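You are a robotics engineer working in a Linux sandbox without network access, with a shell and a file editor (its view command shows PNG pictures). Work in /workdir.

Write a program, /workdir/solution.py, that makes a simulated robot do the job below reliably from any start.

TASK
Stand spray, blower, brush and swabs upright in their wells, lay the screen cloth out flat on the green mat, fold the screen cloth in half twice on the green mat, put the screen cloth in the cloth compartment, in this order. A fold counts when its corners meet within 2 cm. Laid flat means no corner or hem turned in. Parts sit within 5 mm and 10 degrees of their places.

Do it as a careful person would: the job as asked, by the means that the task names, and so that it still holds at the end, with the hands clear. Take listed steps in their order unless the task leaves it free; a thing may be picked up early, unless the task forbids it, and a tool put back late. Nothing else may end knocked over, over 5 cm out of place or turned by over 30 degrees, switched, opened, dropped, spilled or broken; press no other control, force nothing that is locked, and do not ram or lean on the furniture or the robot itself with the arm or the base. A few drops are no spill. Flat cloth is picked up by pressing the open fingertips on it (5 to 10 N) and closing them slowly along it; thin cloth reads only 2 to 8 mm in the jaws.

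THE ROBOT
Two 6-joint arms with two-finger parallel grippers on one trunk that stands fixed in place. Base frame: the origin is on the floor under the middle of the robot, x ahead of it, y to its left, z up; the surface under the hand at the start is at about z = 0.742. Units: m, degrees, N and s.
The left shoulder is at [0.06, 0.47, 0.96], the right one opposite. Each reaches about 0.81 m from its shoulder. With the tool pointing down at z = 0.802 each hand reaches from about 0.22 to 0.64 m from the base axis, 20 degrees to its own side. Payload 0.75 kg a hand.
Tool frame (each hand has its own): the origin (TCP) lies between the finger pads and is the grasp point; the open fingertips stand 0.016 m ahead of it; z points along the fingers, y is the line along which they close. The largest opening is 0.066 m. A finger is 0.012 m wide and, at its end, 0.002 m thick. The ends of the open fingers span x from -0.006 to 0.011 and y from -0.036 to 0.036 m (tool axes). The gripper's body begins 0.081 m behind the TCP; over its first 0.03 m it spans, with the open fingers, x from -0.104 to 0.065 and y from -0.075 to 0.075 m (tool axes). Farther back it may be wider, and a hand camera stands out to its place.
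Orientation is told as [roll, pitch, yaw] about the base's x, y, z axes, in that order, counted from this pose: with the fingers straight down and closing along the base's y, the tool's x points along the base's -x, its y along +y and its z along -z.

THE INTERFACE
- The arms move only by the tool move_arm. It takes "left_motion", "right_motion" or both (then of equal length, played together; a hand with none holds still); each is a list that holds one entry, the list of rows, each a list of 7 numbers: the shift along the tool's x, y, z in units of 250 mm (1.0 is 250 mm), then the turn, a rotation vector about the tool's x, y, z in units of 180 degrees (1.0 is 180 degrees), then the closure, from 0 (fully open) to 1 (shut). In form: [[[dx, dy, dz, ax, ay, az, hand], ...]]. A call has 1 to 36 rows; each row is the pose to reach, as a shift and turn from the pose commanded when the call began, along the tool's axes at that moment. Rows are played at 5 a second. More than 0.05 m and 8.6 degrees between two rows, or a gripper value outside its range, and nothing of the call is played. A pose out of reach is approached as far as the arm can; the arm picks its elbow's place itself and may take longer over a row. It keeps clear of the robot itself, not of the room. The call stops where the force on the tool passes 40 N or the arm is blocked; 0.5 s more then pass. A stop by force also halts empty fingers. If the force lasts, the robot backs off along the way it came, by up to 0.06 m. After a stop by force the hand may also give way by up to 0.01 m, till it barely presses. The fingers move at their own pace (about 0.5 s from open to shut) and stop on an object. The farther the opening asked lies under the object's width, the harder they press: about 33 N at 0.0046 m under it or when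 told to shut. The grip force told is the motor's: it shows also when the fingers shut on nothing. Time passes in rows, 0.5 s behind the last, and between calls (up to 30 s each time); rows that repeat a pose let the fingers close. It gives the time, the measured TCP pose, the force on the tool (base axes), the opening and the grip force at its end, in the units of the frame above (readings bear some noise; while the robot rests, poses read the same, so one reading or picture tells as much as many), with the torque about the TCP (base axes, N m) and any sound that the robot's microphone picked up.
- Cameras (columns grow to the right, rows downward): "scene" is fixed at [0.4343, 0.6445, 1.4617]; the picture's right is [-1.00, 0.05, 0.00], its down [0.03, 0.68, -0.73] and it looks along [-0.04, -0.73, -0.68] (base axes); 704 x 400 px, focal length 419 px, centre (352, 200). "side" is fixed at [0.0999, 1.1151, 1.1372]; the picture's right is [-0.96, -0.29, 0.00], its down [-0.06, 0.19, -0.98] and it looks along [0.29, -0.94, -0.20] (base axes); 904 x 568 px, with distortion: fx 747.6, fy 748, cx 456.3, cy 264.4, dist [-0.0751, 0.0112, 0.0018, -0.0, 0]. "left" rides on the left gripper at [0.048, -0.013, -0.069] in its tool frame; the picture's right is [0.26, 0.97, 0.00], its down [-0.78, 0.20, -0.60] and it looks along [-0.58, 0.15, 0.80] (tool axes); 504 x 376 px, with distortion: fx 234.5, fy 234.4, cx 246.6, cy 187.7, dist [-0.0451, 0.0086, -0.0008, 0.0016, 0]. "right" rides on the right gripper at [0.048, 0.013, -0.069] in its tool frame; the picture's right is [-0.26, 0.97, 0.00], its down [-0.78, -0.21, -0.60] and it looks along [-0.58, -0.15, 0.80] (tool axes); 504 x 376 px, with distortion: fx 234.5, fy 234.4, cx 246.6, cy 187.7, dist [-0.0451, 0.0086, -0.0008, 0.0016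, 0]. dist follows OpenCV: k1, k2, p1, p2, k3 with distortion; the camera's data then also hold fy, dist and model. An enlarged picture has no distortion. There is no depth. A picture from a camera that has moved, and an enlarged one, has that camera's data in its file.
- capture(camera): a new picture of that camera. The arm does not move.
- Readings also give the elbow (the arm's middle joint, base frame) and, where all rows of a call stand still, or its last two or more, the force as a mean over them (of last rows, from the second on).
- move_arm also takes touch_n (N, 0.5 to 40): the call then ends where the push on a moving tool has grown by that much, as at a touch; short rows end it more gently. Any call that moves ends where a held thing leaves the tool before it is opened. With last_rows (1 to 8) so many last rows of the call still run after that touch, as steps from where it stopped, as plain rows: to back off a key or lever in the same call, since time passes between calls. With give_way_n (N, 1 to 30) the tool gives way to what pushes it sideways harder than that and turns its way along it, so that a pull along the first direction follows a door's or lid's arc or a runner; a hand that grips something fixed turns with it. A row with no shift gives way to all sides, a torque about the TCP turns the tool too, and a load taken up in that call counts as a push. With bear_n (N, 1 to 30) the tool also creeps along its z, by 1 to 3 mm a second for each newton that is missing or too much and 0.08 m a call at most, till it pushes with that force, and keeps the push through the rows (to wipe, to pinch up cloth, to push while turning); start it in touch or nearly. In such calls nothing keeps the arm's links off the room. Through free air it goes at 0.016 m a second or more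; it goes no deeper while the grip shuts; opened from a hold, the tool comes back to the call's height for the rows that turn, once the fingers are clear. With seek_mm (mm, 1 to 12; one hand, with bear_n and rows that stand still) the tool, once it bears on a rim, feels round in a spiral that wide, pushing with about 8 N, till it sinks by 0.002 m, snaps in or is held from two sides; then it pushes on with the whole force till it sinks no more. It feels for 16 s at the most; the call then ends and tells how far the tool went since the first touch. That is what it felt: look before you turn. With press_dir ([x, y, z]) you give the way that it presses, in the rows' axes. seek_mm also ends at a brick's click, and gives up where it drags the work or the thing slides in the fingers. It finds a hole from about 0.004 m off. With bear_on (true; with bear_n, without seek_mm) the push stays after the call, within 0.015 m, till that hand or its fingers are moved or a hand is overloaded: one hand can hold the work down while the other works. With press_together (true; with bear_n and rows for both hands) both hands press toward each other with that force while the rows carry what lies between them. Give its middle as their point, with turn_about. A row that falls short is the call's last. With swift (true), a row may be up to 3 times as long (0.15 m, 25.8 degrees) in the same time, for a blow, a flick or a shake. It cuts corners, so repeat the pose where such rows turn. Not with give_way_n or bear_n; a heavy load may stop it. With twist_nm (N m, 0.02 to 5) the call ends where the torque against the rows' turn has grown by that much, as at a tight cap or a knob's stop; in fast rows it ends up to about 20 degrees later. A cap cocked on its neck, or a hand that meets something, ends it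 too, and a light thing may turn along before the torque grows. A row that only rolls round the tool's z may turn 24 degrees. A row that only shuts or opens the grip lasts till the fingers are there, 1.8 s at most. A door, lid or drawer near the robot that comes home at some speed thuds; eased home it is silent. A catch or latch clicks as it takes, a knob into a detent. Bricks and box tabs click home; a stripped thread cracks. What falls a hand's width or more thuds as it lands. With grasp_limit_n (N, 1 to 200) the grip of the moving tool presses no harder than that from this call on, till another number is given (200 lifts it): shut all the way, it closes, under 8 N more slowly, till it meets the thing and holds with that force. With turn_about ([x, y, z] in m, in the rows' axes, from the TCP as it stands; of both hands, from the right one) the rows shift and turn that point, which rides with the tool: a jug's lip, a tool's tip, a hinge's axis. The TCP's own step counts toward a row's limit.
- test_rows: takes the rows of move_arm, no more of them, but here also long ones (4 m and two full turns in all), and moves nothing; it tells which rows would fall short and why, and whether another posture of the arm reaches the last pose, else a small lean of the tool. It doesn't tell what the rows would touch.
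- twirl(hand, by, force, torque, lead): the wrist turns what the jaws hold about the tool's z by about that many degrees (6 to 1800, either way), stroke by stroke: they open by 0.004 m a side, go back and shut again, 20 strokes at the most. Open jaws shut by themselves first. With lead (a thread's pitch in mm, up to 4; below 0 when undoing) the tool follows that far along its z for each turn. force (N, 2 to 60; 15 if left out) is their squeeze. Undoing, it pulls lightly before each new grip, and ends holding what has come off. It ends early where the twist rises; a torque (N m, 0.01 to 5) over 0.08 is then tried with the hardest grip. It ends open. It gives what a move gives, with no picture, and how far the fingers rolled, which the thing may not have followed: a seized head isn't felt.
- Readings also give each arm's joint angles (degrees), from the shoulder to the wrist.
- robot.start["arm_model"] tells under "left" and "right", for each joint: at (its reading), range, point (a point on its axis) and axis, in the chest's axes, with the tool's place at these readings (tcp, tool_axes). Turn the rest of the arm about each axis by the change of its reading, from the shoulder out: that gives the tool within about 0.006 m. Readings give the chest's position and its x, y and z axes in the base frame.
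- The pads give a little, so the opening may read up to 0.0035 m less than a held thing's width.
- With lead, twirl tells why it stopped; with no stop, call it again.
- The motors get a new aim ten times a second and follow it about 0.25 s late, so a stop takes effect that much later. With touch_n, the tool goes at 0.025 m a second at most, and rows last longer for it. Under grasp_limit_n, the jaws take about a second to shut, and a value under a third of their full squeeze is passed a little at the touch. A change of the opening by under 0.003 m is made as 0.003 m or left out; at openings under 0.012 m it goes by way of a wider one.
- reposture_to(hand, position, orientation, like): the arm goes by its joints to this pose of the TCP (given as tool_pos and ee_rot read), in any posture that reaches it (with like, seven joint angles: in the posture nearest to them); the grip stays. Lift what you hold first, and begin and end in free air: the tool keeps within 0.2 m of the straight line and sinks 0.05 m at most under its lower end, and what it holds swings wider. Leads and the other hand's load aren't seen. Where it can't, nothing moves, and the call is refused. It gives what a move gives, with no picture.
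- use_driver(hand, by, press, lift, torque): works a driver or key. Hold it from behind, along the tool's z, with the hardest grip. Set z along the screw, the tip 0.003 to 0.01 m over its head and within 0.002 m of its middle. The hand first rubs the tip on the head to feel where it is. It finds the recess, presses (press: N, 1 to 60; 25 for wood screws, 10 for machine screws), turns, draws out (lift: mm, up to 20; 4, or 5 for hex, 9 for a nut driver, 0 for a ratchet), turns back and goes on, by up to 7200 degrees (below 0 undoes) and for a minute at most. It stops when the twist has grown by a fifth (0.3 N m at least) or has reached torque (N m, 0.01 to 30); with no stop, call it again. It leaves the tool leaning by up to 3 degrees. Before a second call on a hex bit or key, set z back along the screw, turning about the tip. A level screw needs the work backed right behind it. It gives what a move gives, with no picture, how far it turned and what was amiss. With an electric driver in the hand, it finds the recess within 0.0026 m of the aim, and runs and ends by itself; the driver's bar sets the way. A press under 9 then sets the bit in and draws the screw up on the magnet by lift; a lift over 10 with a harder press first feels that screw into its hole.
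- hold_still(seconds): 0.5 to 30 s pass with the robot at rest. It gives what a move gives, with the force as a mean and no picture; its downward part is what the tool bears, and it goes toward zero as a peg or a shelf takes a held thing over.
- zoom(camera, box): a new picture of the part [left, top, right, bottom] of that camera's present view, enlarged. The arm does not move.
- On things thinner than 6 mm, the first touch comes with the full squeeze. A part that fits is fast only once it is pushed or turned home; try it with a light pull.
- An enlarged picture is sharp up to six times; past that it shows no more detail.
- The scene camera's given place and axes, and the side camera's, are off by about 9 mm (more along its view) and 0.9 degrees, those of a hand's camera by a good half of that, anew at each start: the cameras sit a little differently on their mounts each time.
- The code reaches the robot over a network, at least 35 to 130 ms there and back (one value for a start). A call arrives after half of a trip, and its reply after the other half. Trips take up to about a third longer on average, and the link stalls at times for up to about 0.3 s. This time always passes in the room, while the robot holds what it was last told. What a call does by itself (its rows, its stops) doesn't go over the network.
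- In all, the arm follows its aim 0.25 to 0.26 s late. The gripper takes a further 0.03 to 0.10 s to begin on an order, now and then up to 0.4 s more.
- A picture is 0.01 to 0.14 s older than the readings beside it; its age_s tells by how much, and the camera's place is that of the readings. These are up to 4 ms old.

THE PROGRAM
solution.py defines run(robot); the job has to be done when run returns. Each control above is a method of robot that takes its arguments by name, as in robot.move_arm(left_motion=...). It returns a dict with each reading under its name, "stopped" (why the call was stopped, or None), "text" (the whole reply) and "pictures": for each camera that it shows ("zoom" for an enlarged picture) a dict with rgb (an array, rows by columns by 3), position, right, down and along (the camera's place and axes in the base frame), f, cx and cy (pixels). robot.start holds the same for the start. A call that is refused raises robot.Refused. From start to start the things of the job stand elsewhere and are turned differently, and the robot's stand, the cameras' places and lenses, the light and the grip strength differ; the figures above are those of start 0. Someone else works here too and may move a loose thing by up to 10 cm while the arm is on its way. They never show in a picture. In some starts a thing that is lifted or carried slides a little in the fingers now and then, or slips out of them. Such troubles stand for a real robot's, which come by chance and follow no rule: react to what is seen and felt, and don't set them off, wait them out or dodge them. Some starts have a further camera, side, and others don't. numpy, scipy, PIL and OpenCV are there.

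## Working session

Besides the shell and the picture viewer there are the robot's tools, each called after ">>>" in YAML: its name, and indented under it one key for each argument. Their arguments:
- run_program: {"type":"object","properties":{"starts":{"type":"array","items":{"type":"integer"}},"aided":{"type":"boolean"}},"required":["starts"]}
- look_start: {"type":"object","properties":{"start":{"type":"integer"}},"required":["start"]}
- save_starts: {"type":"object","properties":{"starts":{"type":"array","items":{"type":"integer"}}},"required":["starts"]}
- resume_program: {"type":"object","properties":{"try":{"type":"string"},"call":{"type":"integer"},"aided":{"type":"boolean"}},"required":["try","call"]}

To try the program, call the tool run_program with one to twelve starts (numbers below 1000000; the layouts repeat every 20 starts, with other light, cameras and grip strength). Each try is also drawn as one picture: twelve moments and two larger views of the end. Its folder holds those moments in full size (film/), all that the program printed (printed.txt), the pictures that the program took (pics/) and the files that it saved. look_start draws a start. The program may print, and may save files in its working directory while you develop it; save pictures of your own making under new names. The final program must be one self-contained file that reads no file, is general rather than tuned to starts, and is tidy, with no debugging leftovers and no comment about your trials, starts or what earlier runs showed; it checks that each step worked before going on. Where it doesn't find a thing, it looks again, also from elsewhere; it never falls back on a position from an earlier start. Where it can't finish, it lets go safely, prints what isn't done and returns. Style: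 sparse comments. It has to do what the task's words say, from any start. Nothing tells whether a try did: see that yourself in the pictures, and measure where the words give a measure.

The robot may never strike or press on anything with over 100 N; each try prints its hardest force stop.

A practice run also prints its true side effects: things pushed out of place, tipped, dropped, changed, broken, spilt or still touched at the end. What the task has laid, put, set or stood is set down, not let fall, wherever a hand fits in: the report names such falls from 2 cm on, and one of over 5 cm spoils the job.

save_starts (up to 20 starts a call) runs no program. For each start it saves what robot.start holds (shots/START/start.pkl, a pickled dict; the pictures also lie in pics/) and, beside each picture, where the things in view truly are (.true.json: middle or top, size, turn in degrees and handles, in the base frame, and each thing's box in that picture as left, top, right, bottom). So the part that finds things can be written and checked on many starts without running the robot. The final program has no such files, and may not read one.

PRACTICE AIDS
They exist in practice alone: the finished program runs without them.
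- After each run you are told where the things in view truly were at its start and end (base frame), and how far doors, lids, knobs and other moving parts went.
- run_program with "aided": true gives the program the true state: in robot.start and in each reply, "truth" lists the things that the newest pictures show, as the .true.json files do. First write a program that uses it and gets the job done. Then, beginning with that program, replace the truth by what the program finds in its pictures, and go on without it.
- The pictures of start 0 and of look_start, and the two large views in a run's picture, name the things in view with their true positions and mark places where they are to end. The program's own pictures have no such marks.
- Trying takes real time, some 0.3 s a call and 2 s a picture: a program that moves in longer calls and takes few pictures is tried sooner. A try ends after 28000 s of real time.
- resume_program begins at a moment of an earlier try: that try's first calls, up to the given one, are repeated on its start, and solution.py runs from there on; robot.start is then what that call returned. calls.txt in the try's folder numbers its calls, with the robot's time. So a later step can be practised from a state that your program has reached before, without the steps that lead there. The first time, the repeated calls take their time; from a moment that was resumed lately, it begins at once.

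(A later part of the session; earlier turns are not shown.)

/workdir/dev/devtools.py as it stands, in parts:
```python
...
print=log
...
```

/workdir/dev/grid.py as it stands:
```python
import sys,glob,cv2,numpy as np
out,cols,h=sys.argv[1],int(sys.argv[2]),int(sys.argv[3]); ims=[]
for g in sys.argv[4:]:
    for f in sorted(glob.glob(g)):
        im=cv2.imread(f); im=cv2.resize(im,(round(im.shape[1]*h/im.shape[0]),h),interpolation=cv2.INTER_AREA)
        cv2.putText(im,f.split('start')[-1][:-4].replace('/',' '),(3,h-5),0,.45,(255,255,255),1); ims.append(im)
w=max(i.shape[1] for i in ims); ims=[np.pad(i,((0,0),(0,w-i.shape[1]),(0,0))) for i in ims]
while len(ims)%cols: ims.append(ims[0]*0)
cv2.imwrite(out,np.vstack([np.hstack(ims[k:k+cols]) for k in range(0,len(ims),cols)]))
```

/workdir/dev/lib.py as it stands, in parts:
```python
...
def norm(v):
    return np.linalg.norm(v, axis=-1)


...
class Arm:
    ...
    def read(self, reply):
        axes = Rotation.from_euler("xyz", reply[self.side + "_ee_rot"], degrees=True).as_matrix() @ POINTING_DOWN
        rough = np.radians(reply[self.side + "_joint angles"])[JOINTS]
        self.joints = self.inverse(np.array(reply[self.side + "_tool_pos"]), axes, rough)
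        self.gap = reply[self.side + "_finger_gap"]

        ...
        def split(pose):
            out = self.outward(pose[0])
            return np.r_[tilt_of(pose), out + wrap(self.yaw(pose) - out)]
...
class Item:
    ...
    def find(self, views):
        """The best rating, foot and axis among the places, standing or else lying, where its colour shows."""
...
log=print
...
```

View /tmp/g.png

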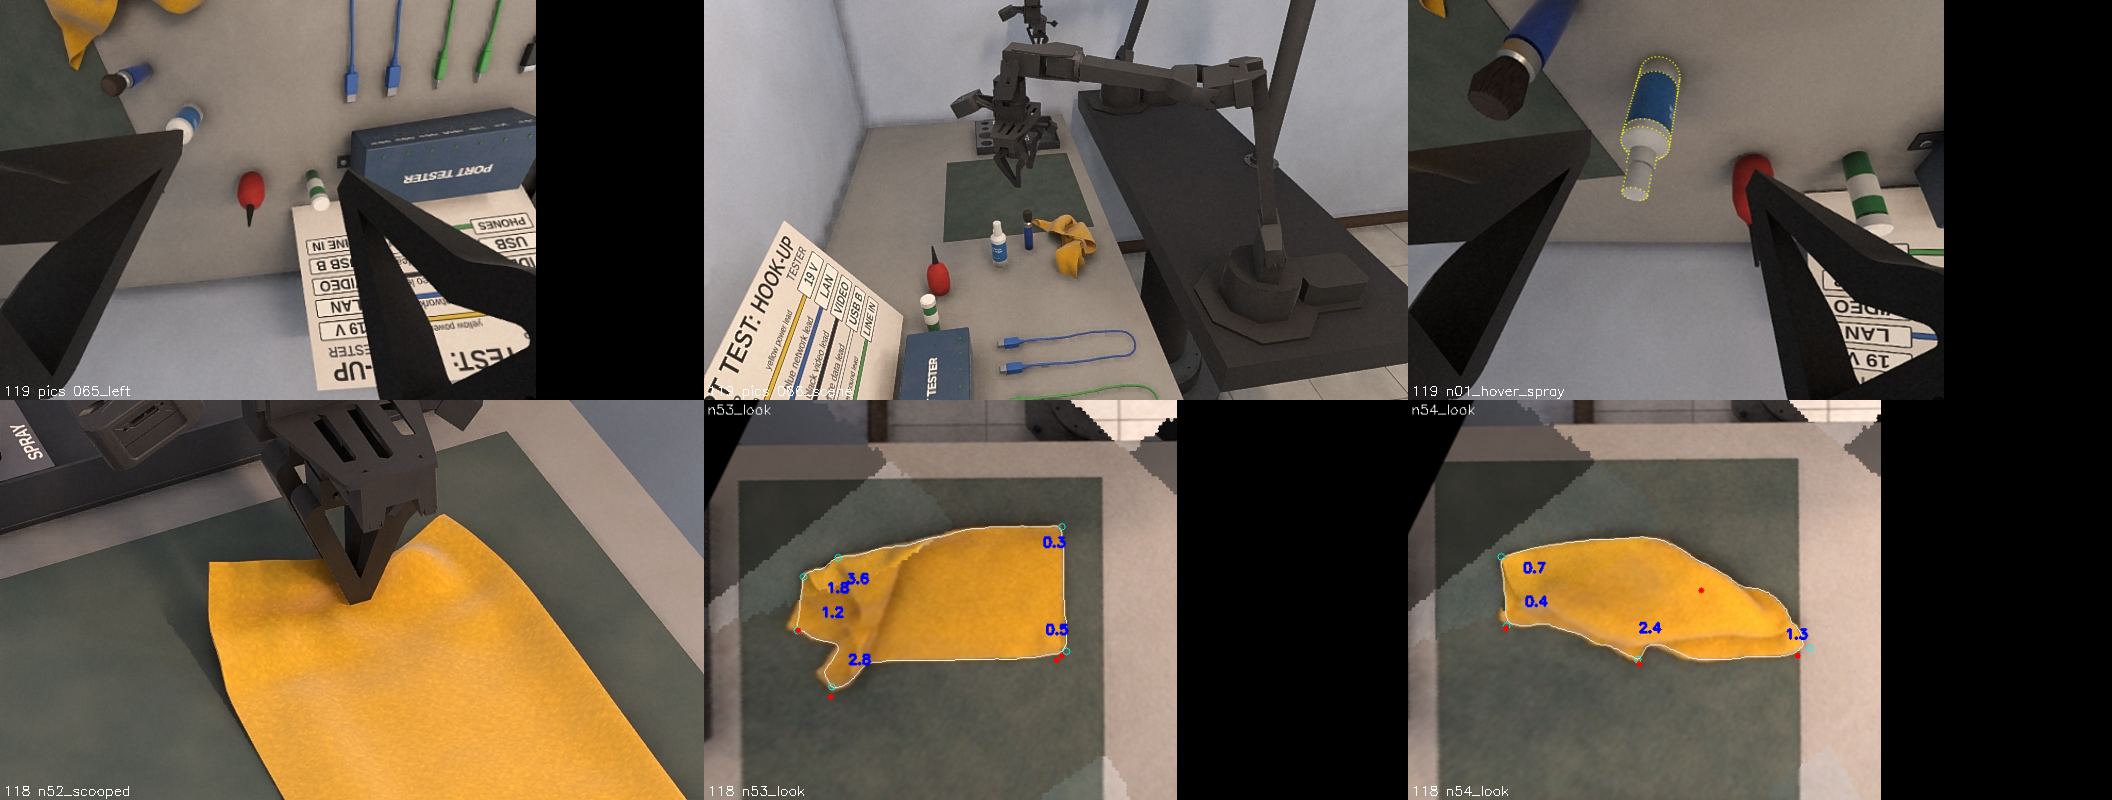

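View /workdir/runs/120_start118/film.png

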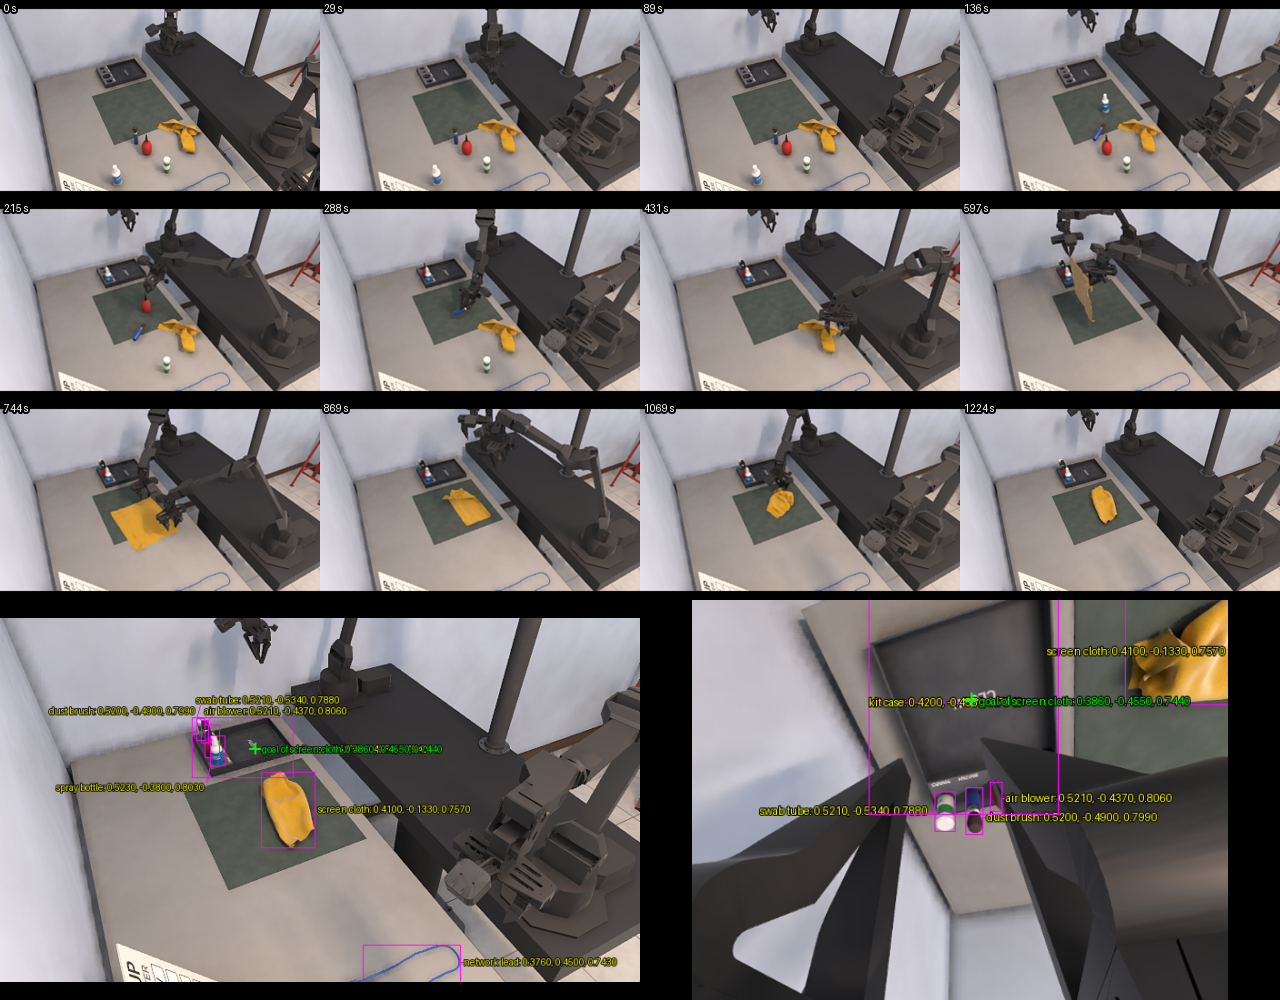

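```bash
cd /workdir; cat > /tmp/pk.py <<'E'
import re,sys,glob,numpy as np
for f in sorted(glob.glob(sys.argv[1]+'/log.txt')):
    L=open(f,errors='ignore').read().split('\n')
    idx=[i for i,l in enumerate(L) if 'STRIP' in l and '_look' in l]
    if not idx: continue
    print(f)
    order=None
    rows=[l for l in L[idx[-1]:] if re.match(r'n\d+_',l) and '[[' in l or l.startswith(('scooped','pinched','EXTRA','misfit','off'))]
    c0=np.array(eval(re.search(r'\[\[.*?\]\]',rows[0]).group()))
    left=np.argsort(-c0[:,1])[:2]; right=np.argsort(c0[:,1])[:2]
    # first-fold bottom layer from hung note
    for l in rows:
        if not l.startswith('n'): print('     ',l[:110]); continue
        c=np.array(eval(re.search(r'\[\[.*?\]\]',l).group()))
        b=c[left].mean(0)
        print('  %-12s'%l.split()[0],(b*1000).round(0),' '.join('%d:%s'%(k,np.round((c[k]-[b[0],b[1],.742])*1000).astype(int).tolist()) for k in [*sorted(left),*sorted(right)]), 'max %.0f'%(1000*np.linalg.norm(c[:,None]-c,axis=-1).max()), l[l.find("('area"):] if "('area" in l else '')
E
python3 /tmp/pk.py 'runs/120_*'
```

```text
runs/120_start108/log.txt
  n52_look     [460.  48. 750.] 1:[-3, -1, 6] 2:[3, 1, 10] 0:[-5, -298, 1] 3:[5, -287, 2] max 299 ('area 0.500', [0.149, 0.3])
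      misfit 0.147 0.294 [0.006 0.009] -0.7
      scooped 0.004 0.026407768378615675
  n53_scooped  [458.  42. 750.] 1:[-3, 0, 6] 2:[3, 1, 10] 0:[-19, -292, 4] 3:[-5, -290, 16] max 294 
  n54_flipped  [459.  42. 750.] 1:[-3, -1, 6] 2:[3, 1, 9] 0:[2, -11, 20] 3:[11, -6, 9] max 18 
      pinched [('right', 0.0011)]
  n55_pinched  [460.  42. 748.] 1:[-3, 0, 5] 2:[3, 1, 7] 0:[-1, -19, 44] 3:[11, -7, 8] max 43 
  n56_moved    [460.  42. 748.] 1:[-3, 0, 4] 2:[3, 1, 7] 0:[1, 1, 38] 3:[12, -6, 9] max 34 
  n57_evened   [460.  40. 746.] 1:[-3, -1, 3] 2:[3, 1, 6] 0:[12, -2, 19] 3:[12, -8, 8] max 22 
  n58_look     [460.  40. 746.] 1:[-3, -1, 3] 2:[3, 1, 6] 0:[12, -2, 19] 3:[12, -8, 8] max 22 ('area 0.248', [0.161, 0.144])
      misfit 0.147 0.147 [0.015 0.006] -3.1
      scooped 0.0103 0.02337522318601739
  n59_scooped  [462.  44. 747.] 1:[-3, -1, 4] 2:[3, 1, 6] 0:[12, -2, 15] 3:[12, -6, 8] max 19 
  n60_inside   [ 444. -369.  752.] 1:[-2, -1, 8] 2:[2, 1, 11] 0:[14, -10, 19] 3:[15, -12, 8] max 21 
  n65_stowed   [ 444. -368.  752.] 1:[-2, -2, 8] 2:[2, 2, 11] 0:[14, -11, 19] 3:[15, -13, 8] max 21 ('area 0.264', [0.166, 0.149])
      off [-0.001  0.005] 6.372513161660137 (np.float64(0.014435870867907097), np.float64(0.01076758190256956))
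      EXTRA
      pinched [('right', 0.0019)]
  n66_pinched  [ 445. -368.  750.] 1:[-2, -1, 6] 2:[2, 1, 9] 0:[11, -15, 12] 3:[14, -13, 5] max 20 
  n67_moved    [ 445. -368.  749.] 1:[-2, -2, 6] 2:[2, 2, 8] 0:[16, -7, 9] 3:[15, -13, 6] max 20 
  n68_evened   [ 446. -368.  750.] 1:[-2, -2, 6] 2:[2, 2, 9] 0:[18, -7, 12] 3:[15, -13, 6] max 21 
runs/120_start110/log.txt
  n45_look     [463.  50. 744.] 1:[-3, -2, 1] 2:[3, 1, 4] 0:[-7, -298, 3] 3:[-2, -294, 2] max 299 ('area 0.506', [0.15, 0.301])
      misfit 0.147 0.294 [0.006 0.008] -0.7
      scooped 0.0061 0.025896330591085256
  n46_scooped  [463.  43. 744.] 1:[-3, -1, 1] 2:[3, 1, 3] 0:[-17, -292, 8] 3:[-10, -289, 11] max 294 
  n47_flipped  [462.  44. 744.] 1:[-3, -1, 1] 2:[3, 2, 2] 0:[3, 8, 11] 3:[9, 13, 6] max 19 
  n48_look     [462.  44. 744.] 1:[-3, -1, 1] 2:[3, 2, 2] 0:[3, 8, 11] 3:[9, 13, 6] max 19 ('area 0.256', [0.157, 0.149])
      misfit 0.147 0.147 [0.008 0.01 ] -1.6
      scooped 0.01 0.02107470476221068
  n49_scooped  [466.  46. 744.] 1:[-3, -2, 1] 2:[3, 2, 2] 0:[8, 2, 9] 3:[9, 13, 7] max 20 
  n50_inside   [ 448. -374.  746.] 1:[-3, -1, 3] 2:[3, 1, 5] 0:[10, -17, 11] 3:[6, 1, 10] max 22 
  n55_stowed   [ 448. -374.  746.] 1:[-3, -1, 3] 2:[3, 1, 5] 0:[10, -16, 11] 3:[6, 1, 10] max 21 ('area 0.255', [0.155, 0.153])
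      off [-0.005  0.004] 0.3299663220969933 (np.float64(0.009772711225924574), np.float64(0.00586751993596463))
      EXTRA
runs/120_start111/log.txt
  n44_look     [463.  52. 744.] 1:[-2, -1, 1] 2:[2, 1, 4] 0:[-3, -298, 1] 3:[0, -292, 1] max 299 ('area 0.502', [0.148, 0.3])
      misfit 0.147 0.294 [0.006 0.007] -0.7
      scooped 0.004 0.026375807972481628
  n45_scooped  [463.  46. 744.] 1:[-2, -1, 1] 2:[2, 1, 4] 0:[-25, -292, 13] 3:[-13, -290, 14] max 293 
  n46_flipped  [463.  46. 744.] 1:[-2, -1, 1] 2:[2, 1, 4] 0:[-5, -9, 15] 3:[4, -6, 11] max 16 
      pinched [('right', 0.0022)]
  n47_pinched  [463.  46. 744.] 1:[-2, -1, 1] 2:[2, 1, 4] 0:[0, -13, 24] 3:[4, -6, 12] max 26 
  n48_moved    [463.  46. 745.] 1:[-2, -1, 1] 2:[2, 1, 5] 0:[4, 11, 12] 3:[7, -6, 11] max 17 
  n49_evened   [463.  44. 744.] 1:[-2, -1, 1] 2:[2, 1, 3] 0:[10, 7, 10] 3:[8, -6, 6] max 17 
  n50_look     [463.  44. 744.] 1:[-2, -1, 1] 2:[2, 1, 3] 0:[10, 7, 10] 3:[8, -6, 6] max 17 ('area 0.236', [0.156, 0.141])
      misfit 0.147 0.147 [0.02  0.006] -1.3
      scooped 0.01 0.023508257805633585
  n51_scooped  [470.  49. 744.] 1:[-2, -1, 1] 2:[2, 1, 3] 0:[8, 6, 11] 3:[7, -5, 6] max 16 
  n52_inside   [ 446. -366.  747.] 1:[-1, -1, 3] 2:[1, 1, 7] 0:[10, -9, 14] 3:[11, -13, 9] max 18 
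  n57_stowed   [ 446. -365.  747.] 1:[-1, -1, 3] 2:[1, 1, 7] 0:[10, -10, 14] 3:[11, -13, 9] max 18 ('area 0.251', [0.157, 0.147])
      off [-0.001  0.01 ] 4.54716562955619 (np.float64(0.011949659671498553), np.float64(0.006891491416752196))
      EXTRA
      pinched [('right', 0.002)]
  n58_pinched  [ 446. -365.  748.] 1:[-1, -1, 3] 2:[1, 1, 8] 0:[1, -17, 9] 3:[9, -12, 10] max 18 
  n59_moved    [ 446. -365.  747.] 1:[-1, -1, 3] 2:[1, 1, 7] 0:[8, -11, 11] 3:[12, -10, 9] max 17 
  n60_evened   [ 446. -365.  747.] 1:[-1, -1, 3] 2:[1, 1, 7] 0:[15, -8, 14] 3:[12, -11, 9] max 21 
runs/120_start112/log.txt
  n53_look     [456.  44. 744.] 0:[2, 7, 1] 1:[-2, -7, 2] 2:[7, -288, 4] 3:[2, -289, 1] max 296 ('area 0.506', [0.149, 0.305])
      misfit 0.147 0.294 [0.007 0.012] 0.0
      scooped 0.0028 0.025412227866363303
  n54_scooped  [458.  38. 744.] 0:[2, 8, 1] 1:[-2, -8, 2] 2:[-5, -274, 42] 3:[-25, -279, 28] max 289 
  n55_flipped  [458.  38. 744.] 0:[2, 8, 1] 1:[-2, -8, 2] 2:[6, 1, 18] 3:[-9, -8, 19] max 25 
      pinched [('right', 0.0024)]
  n56_pinched  [458.  36. 744.] 0:[2, 8, 1] 1:[-2, -7, 2] 2:[6, 3, 17] 3:[-16, -10, 15] max 28 
  n57_moved    [456.  38. 744.] 0:[3, 8, 1] 1:[-3, -8, 2] 2:[9, 5, 11] 3:[-10, 4, 9] max 19 
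  n58_evened   [456.  36. 744.] 0:[3, 8, 1] 1:[-3, -7, 2] 2:[9, 5, 10] 3:[1, 8, 13] max 20 
  n59_look     [456.  36. 744.] 0:[3, 8, 1] 1:[-3, -7, 2] 2:[9, 5, 10] 3:[1, 8, 13] max 20 ('area 0.237', [0.155, 0.14])
      misfit 0.147 0.147 [0.017 0.004] 0.3
      scooped 0.0109 0.022223464061155312
  n60_scooped  [457.  42. 744.] 0:[3, 8, 1] 1:[-3, -8, 2] 2:[9, 5, 9] 3:[1, 6, 13] max 19 
  n61_inside   [ 450. -380.  746.] 0:[5, 7, 3] 1:[-5, -7, 4] 2:[5, -4, 10] 3:[-3, -6, 14] max 19 
  n66_stowed   [ 450. -380.  746.] 0:[5, 7, 3] 1:[-5, -7, 4] 2:[5, -4, 10] 3:[-3, -6, 14] max 19 ('area 0.247', [0.155, 0.15])
      off [-0.003  0.012] -1.5133756056202259 (np.float64(0.00942263348663061), np.float64(0.008034158025501233))
      EXTRA
runs/120_start113/log.txt
  n53_look     [462.  41. 744.] 2:[1, 5, 1] 3:[-1, -4, 3] 0:[-15, -288, 16] 1:[-12, -288, 9] max 293 ('area 0.498', [0.15, 0.299])
      misfit 0.147 0.294 [0.009 0.01 ] -0.7
      scooped 0.0024 0.025282381818407574
  n54_scooped  [462.  36. 744.] 2:[1, 4, 1] 3:[-1, -5, 3] 0:[-26, -284, 26] 1:[-30, -274, 15] max 290 
  n55_flipped  [462.  36. 744.] 2:[1, 4, 1] 3:[-1, -5, 2] 0:[-10, 3, 10] 1:[-15, -32, 13] max 42 
      pinched [('right', 0.0022)]
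  n56_pinched  [462.  36. 744.] 2:[1, 4, 1] 3:[-1, -5, 2] 0:[-7, 3, 12] 1:[-19, -32, 9] max 42 
  n57_moved    [464.  38. 744.] 2:[1, 4, 1] 3:[-1, -5, 2] 0:[-2, 5, 11] 1:[-19, -29, 4] max 39 
  n58_evened   [464.  37. 744.] 2:[1, 4, 1] 3:[-1, -4, 2] 0:[-2, 5, 11] 1:[-18, -13, 12] max 27 
  n59_look     [464.  37. 744.] 2:[1, 4, 1] 3:[-1, -4, 2] 0:[-2, 5, 11] 1:[-18, -13, 12] max 27 ('area 0.251', [0.154, 0.146])
      misfit 0.147 0.147 [0.008 0.005] -1.1
      scooped 0.0068 0.023065989527221855
  n60_scooped  [464.  40. 744.] 2:[0, 4, 1] 3:[0, -4, 2] 0:[-1, 6, 11] 1:[-17, -13, 12] max 26 
  n61_inside   [ 446. -372.  746.] 2:[1, 3, 3] 3:[-1, -3, 4] 0:[-2, 2, 12] 1:[-9, -21, 13] max 27 
  n66_stowed   [ 446. -372.  746.] 2:[1, 3, 3] 3:[-1, -3, 4] 0:[-2, 2, 12] 1:[-9, -21, 13] max 27 ('area 0.244', [0.15, 0.148])
      off [-0.007  0.006] 3.952369747107511 (np.float64(0.018771842452192933), np.float64(0.010815167473023999))
      EXTRA
      pinched [('right', 0.0022)]
  n67_pinched  [ 446. -372.  746.] 2:[1, 3, 3] 3:[-1, -3, 4] 0:[-2, 2, 13] 1:[-6, -27, 11] max 31 
  n68_moved    [ 446. -372.  746.] 2:[1, 3, 3] 3:[-1, -3, 4] 0:[-1, 3, 14] 1:[-6, -26, 10] max 29 
  n69_evened   [ 446. -372.  746.] 2:[0, 3, 3] 3:[0, -3, 4] 0:[-1, 3, 14] 1:[-7, -23, 11] max 27 
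runs/120_start115/log.txt
  n57_look     [462.  47. 747.] 1:[-1, -4, 9] 2:[1, 4, 1] 0:[4, -295, 3] 3:[-3, -293, 1] max 299 ('area 0.503', [0.149, 0.3])
      misfit 0.147 0.294 [0.006 0.004] -0.6
      scooped 0.0026 0.025351783685763067
  n58_scooped  [461.  41. 747.] 1:[0, -4, 9] 2:[0, 4, 1] 0:[-8, -285, 38] 3:[-26, -282, 32] max 291 
  n59_flipped  [461.  42. 744.] 1:[0, -3, 3] 2:[0, 3, 1] 0:[-2, 3, 4] 3:[-14, -8, 9] max 20 
      pinched [('right', 0.0023)]
  n60_pinched  [463.  44. 744.] 1:[0, -2, 3] 2:[0, 3, 1] 0:[1, 6, 4] 3:[-15, -10, 9] max 23 
  n61_moved    [463.  44. 744.] 1:[0, -2, 3] 2:[0, 3, 1] 0:[3, 8, 5] 3:[-15, 1, 8] max 20 
  n62_evened   [464.  44. 744.] 1:[0, -2, 3] 2:[0, 3, 1] 0:[3, 6, 4] 3:[-2, -8, 8] max 15 
  n63_look     [464.  44. 744.] 1:[0, -2, 3] 2:[0, 3, 1] 0:[3, 6, 4] 3:[-2, -8, 8] max 15 ('area 0.246', [0.16, 0.141])
      misfit 0.147 0.147 [0.016 0.009] 0.0
      scooped 0.0099 0.023437008613717936
  n64_scooped  [465.  50. 744.] 1:[0, -3, 3] 2:[0, 2, 1] 0:[3, 8, 4] 3:[-1, -8, 10] max 18 
  n65_inside   [ 446. -367.  746.] 1:[-1, -1, 5] 2:[1, 1, 3] 0:[2, 2, 7] 3:[2, -19, 11] max 22 
  n70_stowed   [ 446. -367.  746.] 1:[-1, -1, 5] 2:[1, 1, 3] 0:[2, 2, 7] 3:[2, -19, 11] max 22 ('area 0.253', [0.156, 0.151])
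      off [-0.001  0.01 ] 5.551745797664722 (np.float64(0.008408719222835537), np.float64(0.005468361097976345))
      EXTRA
      pinched [('right', 0.0023)]
  n71_pinched  [ 447. -367.  746.] 1:[-1, -1, 5] 2:[1, 1, 3] 0:[1, 2, 6] 3:[-1, -35, 25] max 42 
  n72_moved    [ 447. -367.  746.] 1:[-1, -1, 5] 2:[1, 1, 3] 0:[3, 4, 6] 3:[2, -29, 24] max 38 
  n73_evened   [ 447. -367.  746.] 1:[-1, -1, 5] 2:[1, 1, 3] 0:[3, 3, 6] 3:[7, -14, 22] max 25 
runs/120_start116/log.txt
  n58_look     [462.  49. 744.] 0:[-3, 1, 2] 1:[3, -1, 2] 2:[-1, -294, 4] 3:[-5, -296, 3] max 297 ('area 0.500', [0.15, 0.299])
      misfit 0.147 0.294 [0.007 0.005] -0.8
      scooped 0.0025 0.022318960029205276
  n59_scooped  [462.  41. 744.] 0:[-2, 2, 2] 1:[2, -1, 2] 2:[-12, -294, 7] 3:[-21, -290, 9] max 295 
  n60_flipped  [462.  41. 745.] 0:[-2, 2, 3] 1:[2, -1, 3] 2:[10, -5, 11] 3:[-2, -23, 6] max 25 
      pinched [('right', 0.002)]
  n61_pinched  [462.  42. 745.] 0:[-2, 1, 3] 1:[2, -1, 3] 2:[8, -1, 5] 3:[-7, -34, 6] max 36 
  n62_moved    [462.  42. 744.] 0:[-3, 2, 2] 1:[3, -1, 2] 2:[8, 2, 5] 3:[2, -9, 6] max 13 
  n63_evened   [463.  42. 744.] 0:[-2, 1, 2] 1:[2, -1, 2] 2:[8, -2, 5] 3:[2, 3, 5] max 11 
  n64_look     [463.  42. 744.] 0:[-2, 1, 2] 1:[2, -1, 2] 2:[8, -2, 5] 3:[2, 3, 5] max 11 ('area 0.247', [0.155, 0.143])
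      misfit 0.147 0.147 [0.013 0.005] -0.2
      scooped 0.007 0.022570639598346157
  n65_scooped  [462.  46. 744.] 0:[-3, 1, 2] 1:[3, -1, 2] 2:[8, -1, 5] 3:[3, 1, 6] max 12 
  n66_inside   [ 450. -367.  746.] 0:[-2, 0, 4] 1:[2, 0, 5] 2:[10, -3, 8] 3:[9, -16, 7] max 19 
  n71_stowed   [ 450. -367.  746.] 0:[-2, 0, 4] 1:[2, 0, 5] 2:[10, -3, 8] 3:[9, -16, 7] max 19 ('area 0.256', [0.156, 0.15])
      off [-0.004  0.009] 3.920651185620372 (np.float64(0.007204422197524957), np.float64(0.006803919304180933))
      EXTRA
runs/120_start117/log.txt
  n57_look     [464.  48. 744.] 1:[-2, 3, 2] 2:[2, -3, 3] 0:[-5, -296, 1] 3:[1, -292, 8] max 298 ('area 0.503', [0.148, 0.3])
      misfit 0.147 0.294 [0.007 0.005] 0.0
      scooped 0.0032 0.02437869677802398
  n58_scooped  [463.  41. 744.] 1:[-2, 3, 2] 2:[2, -3, 3] 0:[-18, -290, 12] 3:[-16, -290, 13] max 294 
  n59_flipped  [462.  41. 746.] 1:[-2, 3, 3] 2:[2, -3, 4] 0:[-15, -5, 17] 3:[4, -4, 11] max 21 
      pinched [('right', 0.002)]
  n60_pinched  [462.  41. 744.] 1:[-2, 3, 1] 2:[2, -3, 3] 0:[-18, -13, 17] 3:[6, -4, 5] max 28 
  n61_moved    [462.  41. 744.] 1:[-2, 3, 2] 2:[2, -2, 3] 0:[-34, 4, 9] 3:[6, -1, 6] max 40 
  n62_evened   [464.  42. 744.] 1:[-2, 3, 2] 2:[2, -3, 3] 0:[-8, 1, 10] 3:[7, -1, 5] max 16 
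  n63_look     [464.  42. 744.] 1:[-2, 3, 2] 2:[2, -3, 3] 0:[-8, 1, 10] 3:[7, -1, 5] max 16 ('area 0.251', [0.157, 0.144])
      misfit 0.147 0.147 [0.012 0.005] 0.0
      scooped 0.0101 0.022365245402128642
  n64_scooped  [464.  46. 744.] 1:[-1, 3, 1] 2:[1, -3, 2] 0:[-8, 1, 10] 3:[7, -1, 4] max 16 
  n65_inside   [ 446. -376.  747.] 1:[-1, 2, 4] 2:[1, -2, 6] 0:[1, -11, 15] 3:[11, -10, 7] max 16 
  n70_stowed   [ 446. -376.  748.] 1:[-1, 2, 5] 2:[1, -2, 6] 0:[1, -12, 14] 3:[11, -10, 7] max 16 ('area 0.258', [0.158, 0.151])
      off [-0.002  0.006] 4.30005214902468 (np.float64(0.00906411830658943), np.float64(0.012240204926122248))
      EXTRA
      pinched [('right', 0.0023)]
  n71_pinched  [ 448. -376.  746.] 1:[-1, 2, 4] 2:[1, -2, 5] 0:[3, -31, 43] 3:[12, -9, 6] max 51 
  n72_moved    [ 448. -376.  748.] 1:[-1, 2, 5] 2:[1, -2, 6] 0:[10, -29, 33] 3:[12, -9, 6] max 42 
  n73_evened   [ 448. -376.  747.] 1:[-1, 2, 4] 2:[1, -2, 6] 0:[11, -8, 19] 3:[12, -8, 8] max 21 
runs/120_start118/log.txt
  n51_look     [462.  48. 743.] 0:[-3, 2, 1] 3:[3, -2, 1] 1:[-8, -294, 1] 2:[0, -295, 9] max 297 ('area 0.500', [0.149, 0.3])
      misfit 0.147 0.294 [0.008 0.009] -0.6
      scooped 0.0032 0.02568868278720928
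  n52_scooped  [462.  41. 743.] 0:[-3, 2, 1] 3:[3, -2, 1] 1:[-37, -277, 12] 2:[-8, -272, 47] max 281 
  n53_look     [460.  36. 743.] 0:[-3, 3, 1] 3:[3, -3, 1] 1:[-31, -287, 1] 2:[42, -251, 2] max 291 ('area 0.435', [0.151, 0.303])
      misfit 0.147 0.147 [0.154 0.025] 8.7
      misfit 0.294 0.294 [0.178 0.025] 8.7
      pinched [('left', 0.0024)]
  n54_look     [443.  30. 742.] 0:[-36, -53, 1] 3:[36, 53, 0] 1:[6, -268, 1] 2:[45, -121, 12] max 322 ('area 0.360', [0.135, 0.332])
      misfit 0.294 0.294 [0.187 0.034] -0.4
      pinched [('right', 0.0)]
      pinched [('right', 0.0028)]
  n55_look     [446.  21. 743.] 0:[-37, -46, 1] 3:[37, 46, 1] 1:[-31, -278, 1] 2:[39, -143, 9] max 331 ('area 0.360', [0.138, 0.333])
      misfit 0.294 0.294 [0.191 0.035] -4.9
      pinched [('left', 0.0024)]
  n56_look     [475.  38. 744.] 0:[4, -36, 1] 3:[-4, 36, 3] 1:[-56, -290, 1] 2:[-7, -130, 4] max 330 ('area 0.317', [0.104, 0.342])
      misfit 0.294 0.294 [0.214 0.029] -14.1
      pinched [('right', 0.002)]
  n57_look     [482. -51. 744.] 0:[7, -24, 3] 3:[-7, 24, 1] 1:[-51, -180, 1] 2:[-64, -47, 1] max 209 ('area 0.239', [0.131, 0.225])
      misfit 0.294 0.294 [0.195 0.025] -38.2
      pinched [('right', 0.002)]
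  n58_look     [484. -56. 744.] 0:[3, -26, 3] 3:[-3, 26, 1] 1:[-59, -178, 1] 2:[-67, -48, 1] max 212 ('area 0.253', [0.132, 0.233])
      misfit 0.294 0.294 [0.188 0.026] -37.8
      pinched [('right', 0.0052)]
  n59_look     [498. -38. 743.] 0:[-13, -29, 1] 3:[13, 28, 1] 1:[-70, -184, 1] 2:[-3, -40, 3] max 227 ('area 0.300', [0.148, 0.26])
      misfit 0.294 0.294 [0.183 0.025] -37.8
      pinched [('right', 0.002)]
  n60_look     [496. -52. 743.] 0:[-10, -42, 1] 3:[10, 42, 1] 1:[-66, -176, 1] 2:[-18, -96, 1] max 231 ('area 0.356', [0.156, 0.268])
      misfit 0.294 0.294 [0.169 0.028] -25.7
      pinched [('left', 0.002)]
  n61_look     [450.  17. 746.] 0:[1, -53, 1] 3:[-1, 53, 8] 1:[-20, -246, 1] 2:[-4, -114, 5] max 300 ('area 0.362', [0.125, 0.332])
      misfit 0.294 0.294 [0.184 0.039] -2.0
      pinched [('right', 0.0024)]
```

```bash
cd /workdir; python3 dev/grid.py /tmp/g.png 4 300 runs/120_start110/n47* runs/120_start110/n49* runs/120_start110/n50* runs/120_start110/n55*png runs/120_start116/n63*png runs/120_start116/n65* runs/120_start116/n66* runs/120_start116/n71*png runs/120_start111/n49*png runs/120_start111/n51* runs/120_start111/n52* runs/120_start111/n57*png
```

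```text
(no output)
```

View /tmp/g.png

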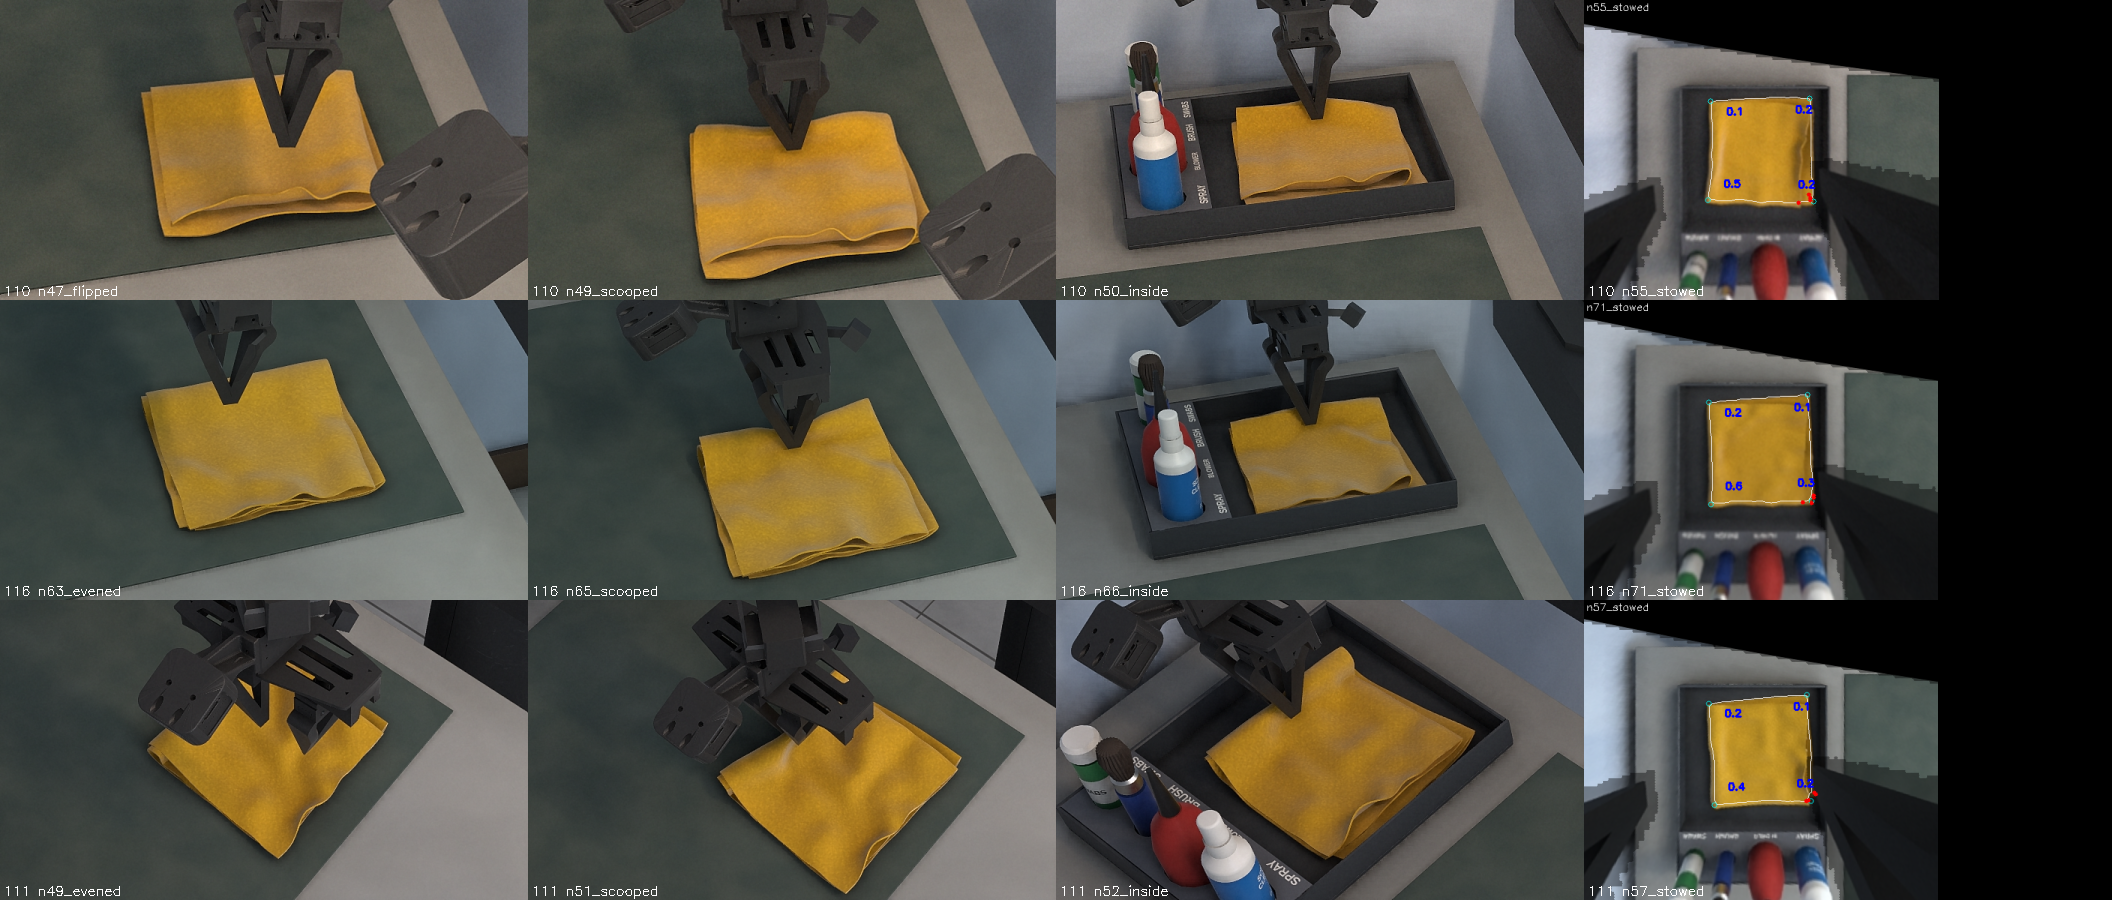

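```bash
cd /workdir; cat dev/x43.py; cat dev/xs.sh; cat dev/x38.py | head -60; cat dev/ed.py; ls runs | tail -30 | tr '\n' ' '
```

```text
def run(robot):
  global BACK, ASIDE, PX, TOP_PINCH
  try:
    rig, th = adopt(robot, '/workdir/runs/082_start92/items.ckpt', 395); mat = th['mat']; P = packer_of(rig, th)
    D = folder_of(rig, mat, P, (.40, -.09)); v = variant(); F = D.fingers; a = rig.arms['right']
    BACK, ASIDE, PX, TOP_PINCH = [(.058, .018, .007, .034), (.05, .01, .007, .036), (.07, .03, .007, .04)][v]
    D.fold_second(D.look())
  except Exception: log(traceback.format_exc())
#!/bin/bash
# xs.sh N : logs and pictures of the last N runs
cd /workdir; date; ds=$(ls -d runs/* | tail -$1)
for d in $ds; do echo $d; grep -v "n01\|shift\|hover\|VARIANT\|_over\|settled" $d/log.txt | sed 's/c [0-9]* t [0-9.]* w [0-9]* \[\[.*\]\] 0\.\([0-9]*\) PACKET/PACKET/' | cut -c1-260 ; done
python3 dev/grid.py tmp/g1.png ${2:-3} 230 $(for d in $ds; do echo $d/e?.png $d/n0[2-6]*.png; done)
def run(robot):
  try:
    rig, th = adopt(robot, '/workdir/runs/078_start72/items.ckpt', 371); mat = th['mat']; P = packer_of(rig, th)
    D = folder_of(rig, mat, P, (.40, -.09)); F = D.fingers; arm = rig.arms['right']; case = P.case; v = variant()
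    strip = D.look(); spot, inward = ridge_grab(D, strip, bias=.004)
    F.carry(0.1, right=F.pose("right", at(spot + 0.068 * inward, MAT_Z + 0.152), bearing(inward))); cs(rig, 'hang'); shot(rig, 's1', spot + .07 * inward)
    for y, h, p in ((.2, .135, 32), (.14, .11, 32), (.08, .097, 32), (.02, .085, 32), (-.04, .068, 32), (-.085, .04, 32), (-.105, .016, 32)):
        pose = trailing(mat, -.07, y, MAT_Z + h, p); arm.can(pose) or log('cannot')
        F.carry(.1, right=pose); cs(rig, 'lay')
    F.release('right', opening=.035); cs(rig, 'released'); shot(rig, 's2', mat.point([-.06, -.05]), .1, .04)
    D.around = mat.point([-.06, -.05]); packet = D.look(); start, end = packet.corners().mean(0); way = unit(end - start); yaw = bearing(way) - 90
    F.approach(packet, {"right": F.pose("right", at(start + 0.012 * way, MAT_Z), yaw)}, LOOP, 0.006); rig.settle('right'); F.clasp('right')
    tip = F.tip('right')[:2]; ell = (end - tip) @ way; log('ell', ell); cs(rig, 'grabbed')
    F.carry(.06, right=F.pose('right', at(tip - .005 * way, MAT_Z + .025), yaw)); x = COMPARTMENT[0] + .003
    for y, h, p in ((.15, .05, 20), (.09, .052, 20), (.03, .04, 20), (.074 - ell, .03, 10), (.074 - ell, .018, 10)):
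        pose = trailing(case, x, y, FLOOR_Z + h, p); arm.can(pose) or log('cannot')
        F.carry(.08, right=pose); cs(rig, 'drag')
    F.release('right', opening=.035); cs(rig, 'released'); shot(rig, 's3', case.point(COMPARTMENT), .1, .04)
  except Exception: log(traceback.format_exc())
def sub(f,a,b):
    f='/workdir/src/'+f if '/' not in f else f
    s=open(f).read(); assert s.count(a)==1,(f,s.count(a),a); open(f,'w').write(s.replace(a,b))
102_start92 103_start92 104_start92 105_start92 106_start92 107_start92 108_start92 109_start92 110_start92 111_start92 112_start92 113_start92 114_start92 115_start92 116_start92 117_start92 118_start92 119_start92 120_start108 120_start109 120_start110 120_start111 120_start112 120_start113 120_start114 120_start115 120_start116 120_start117 120_start118 120_start119 
```

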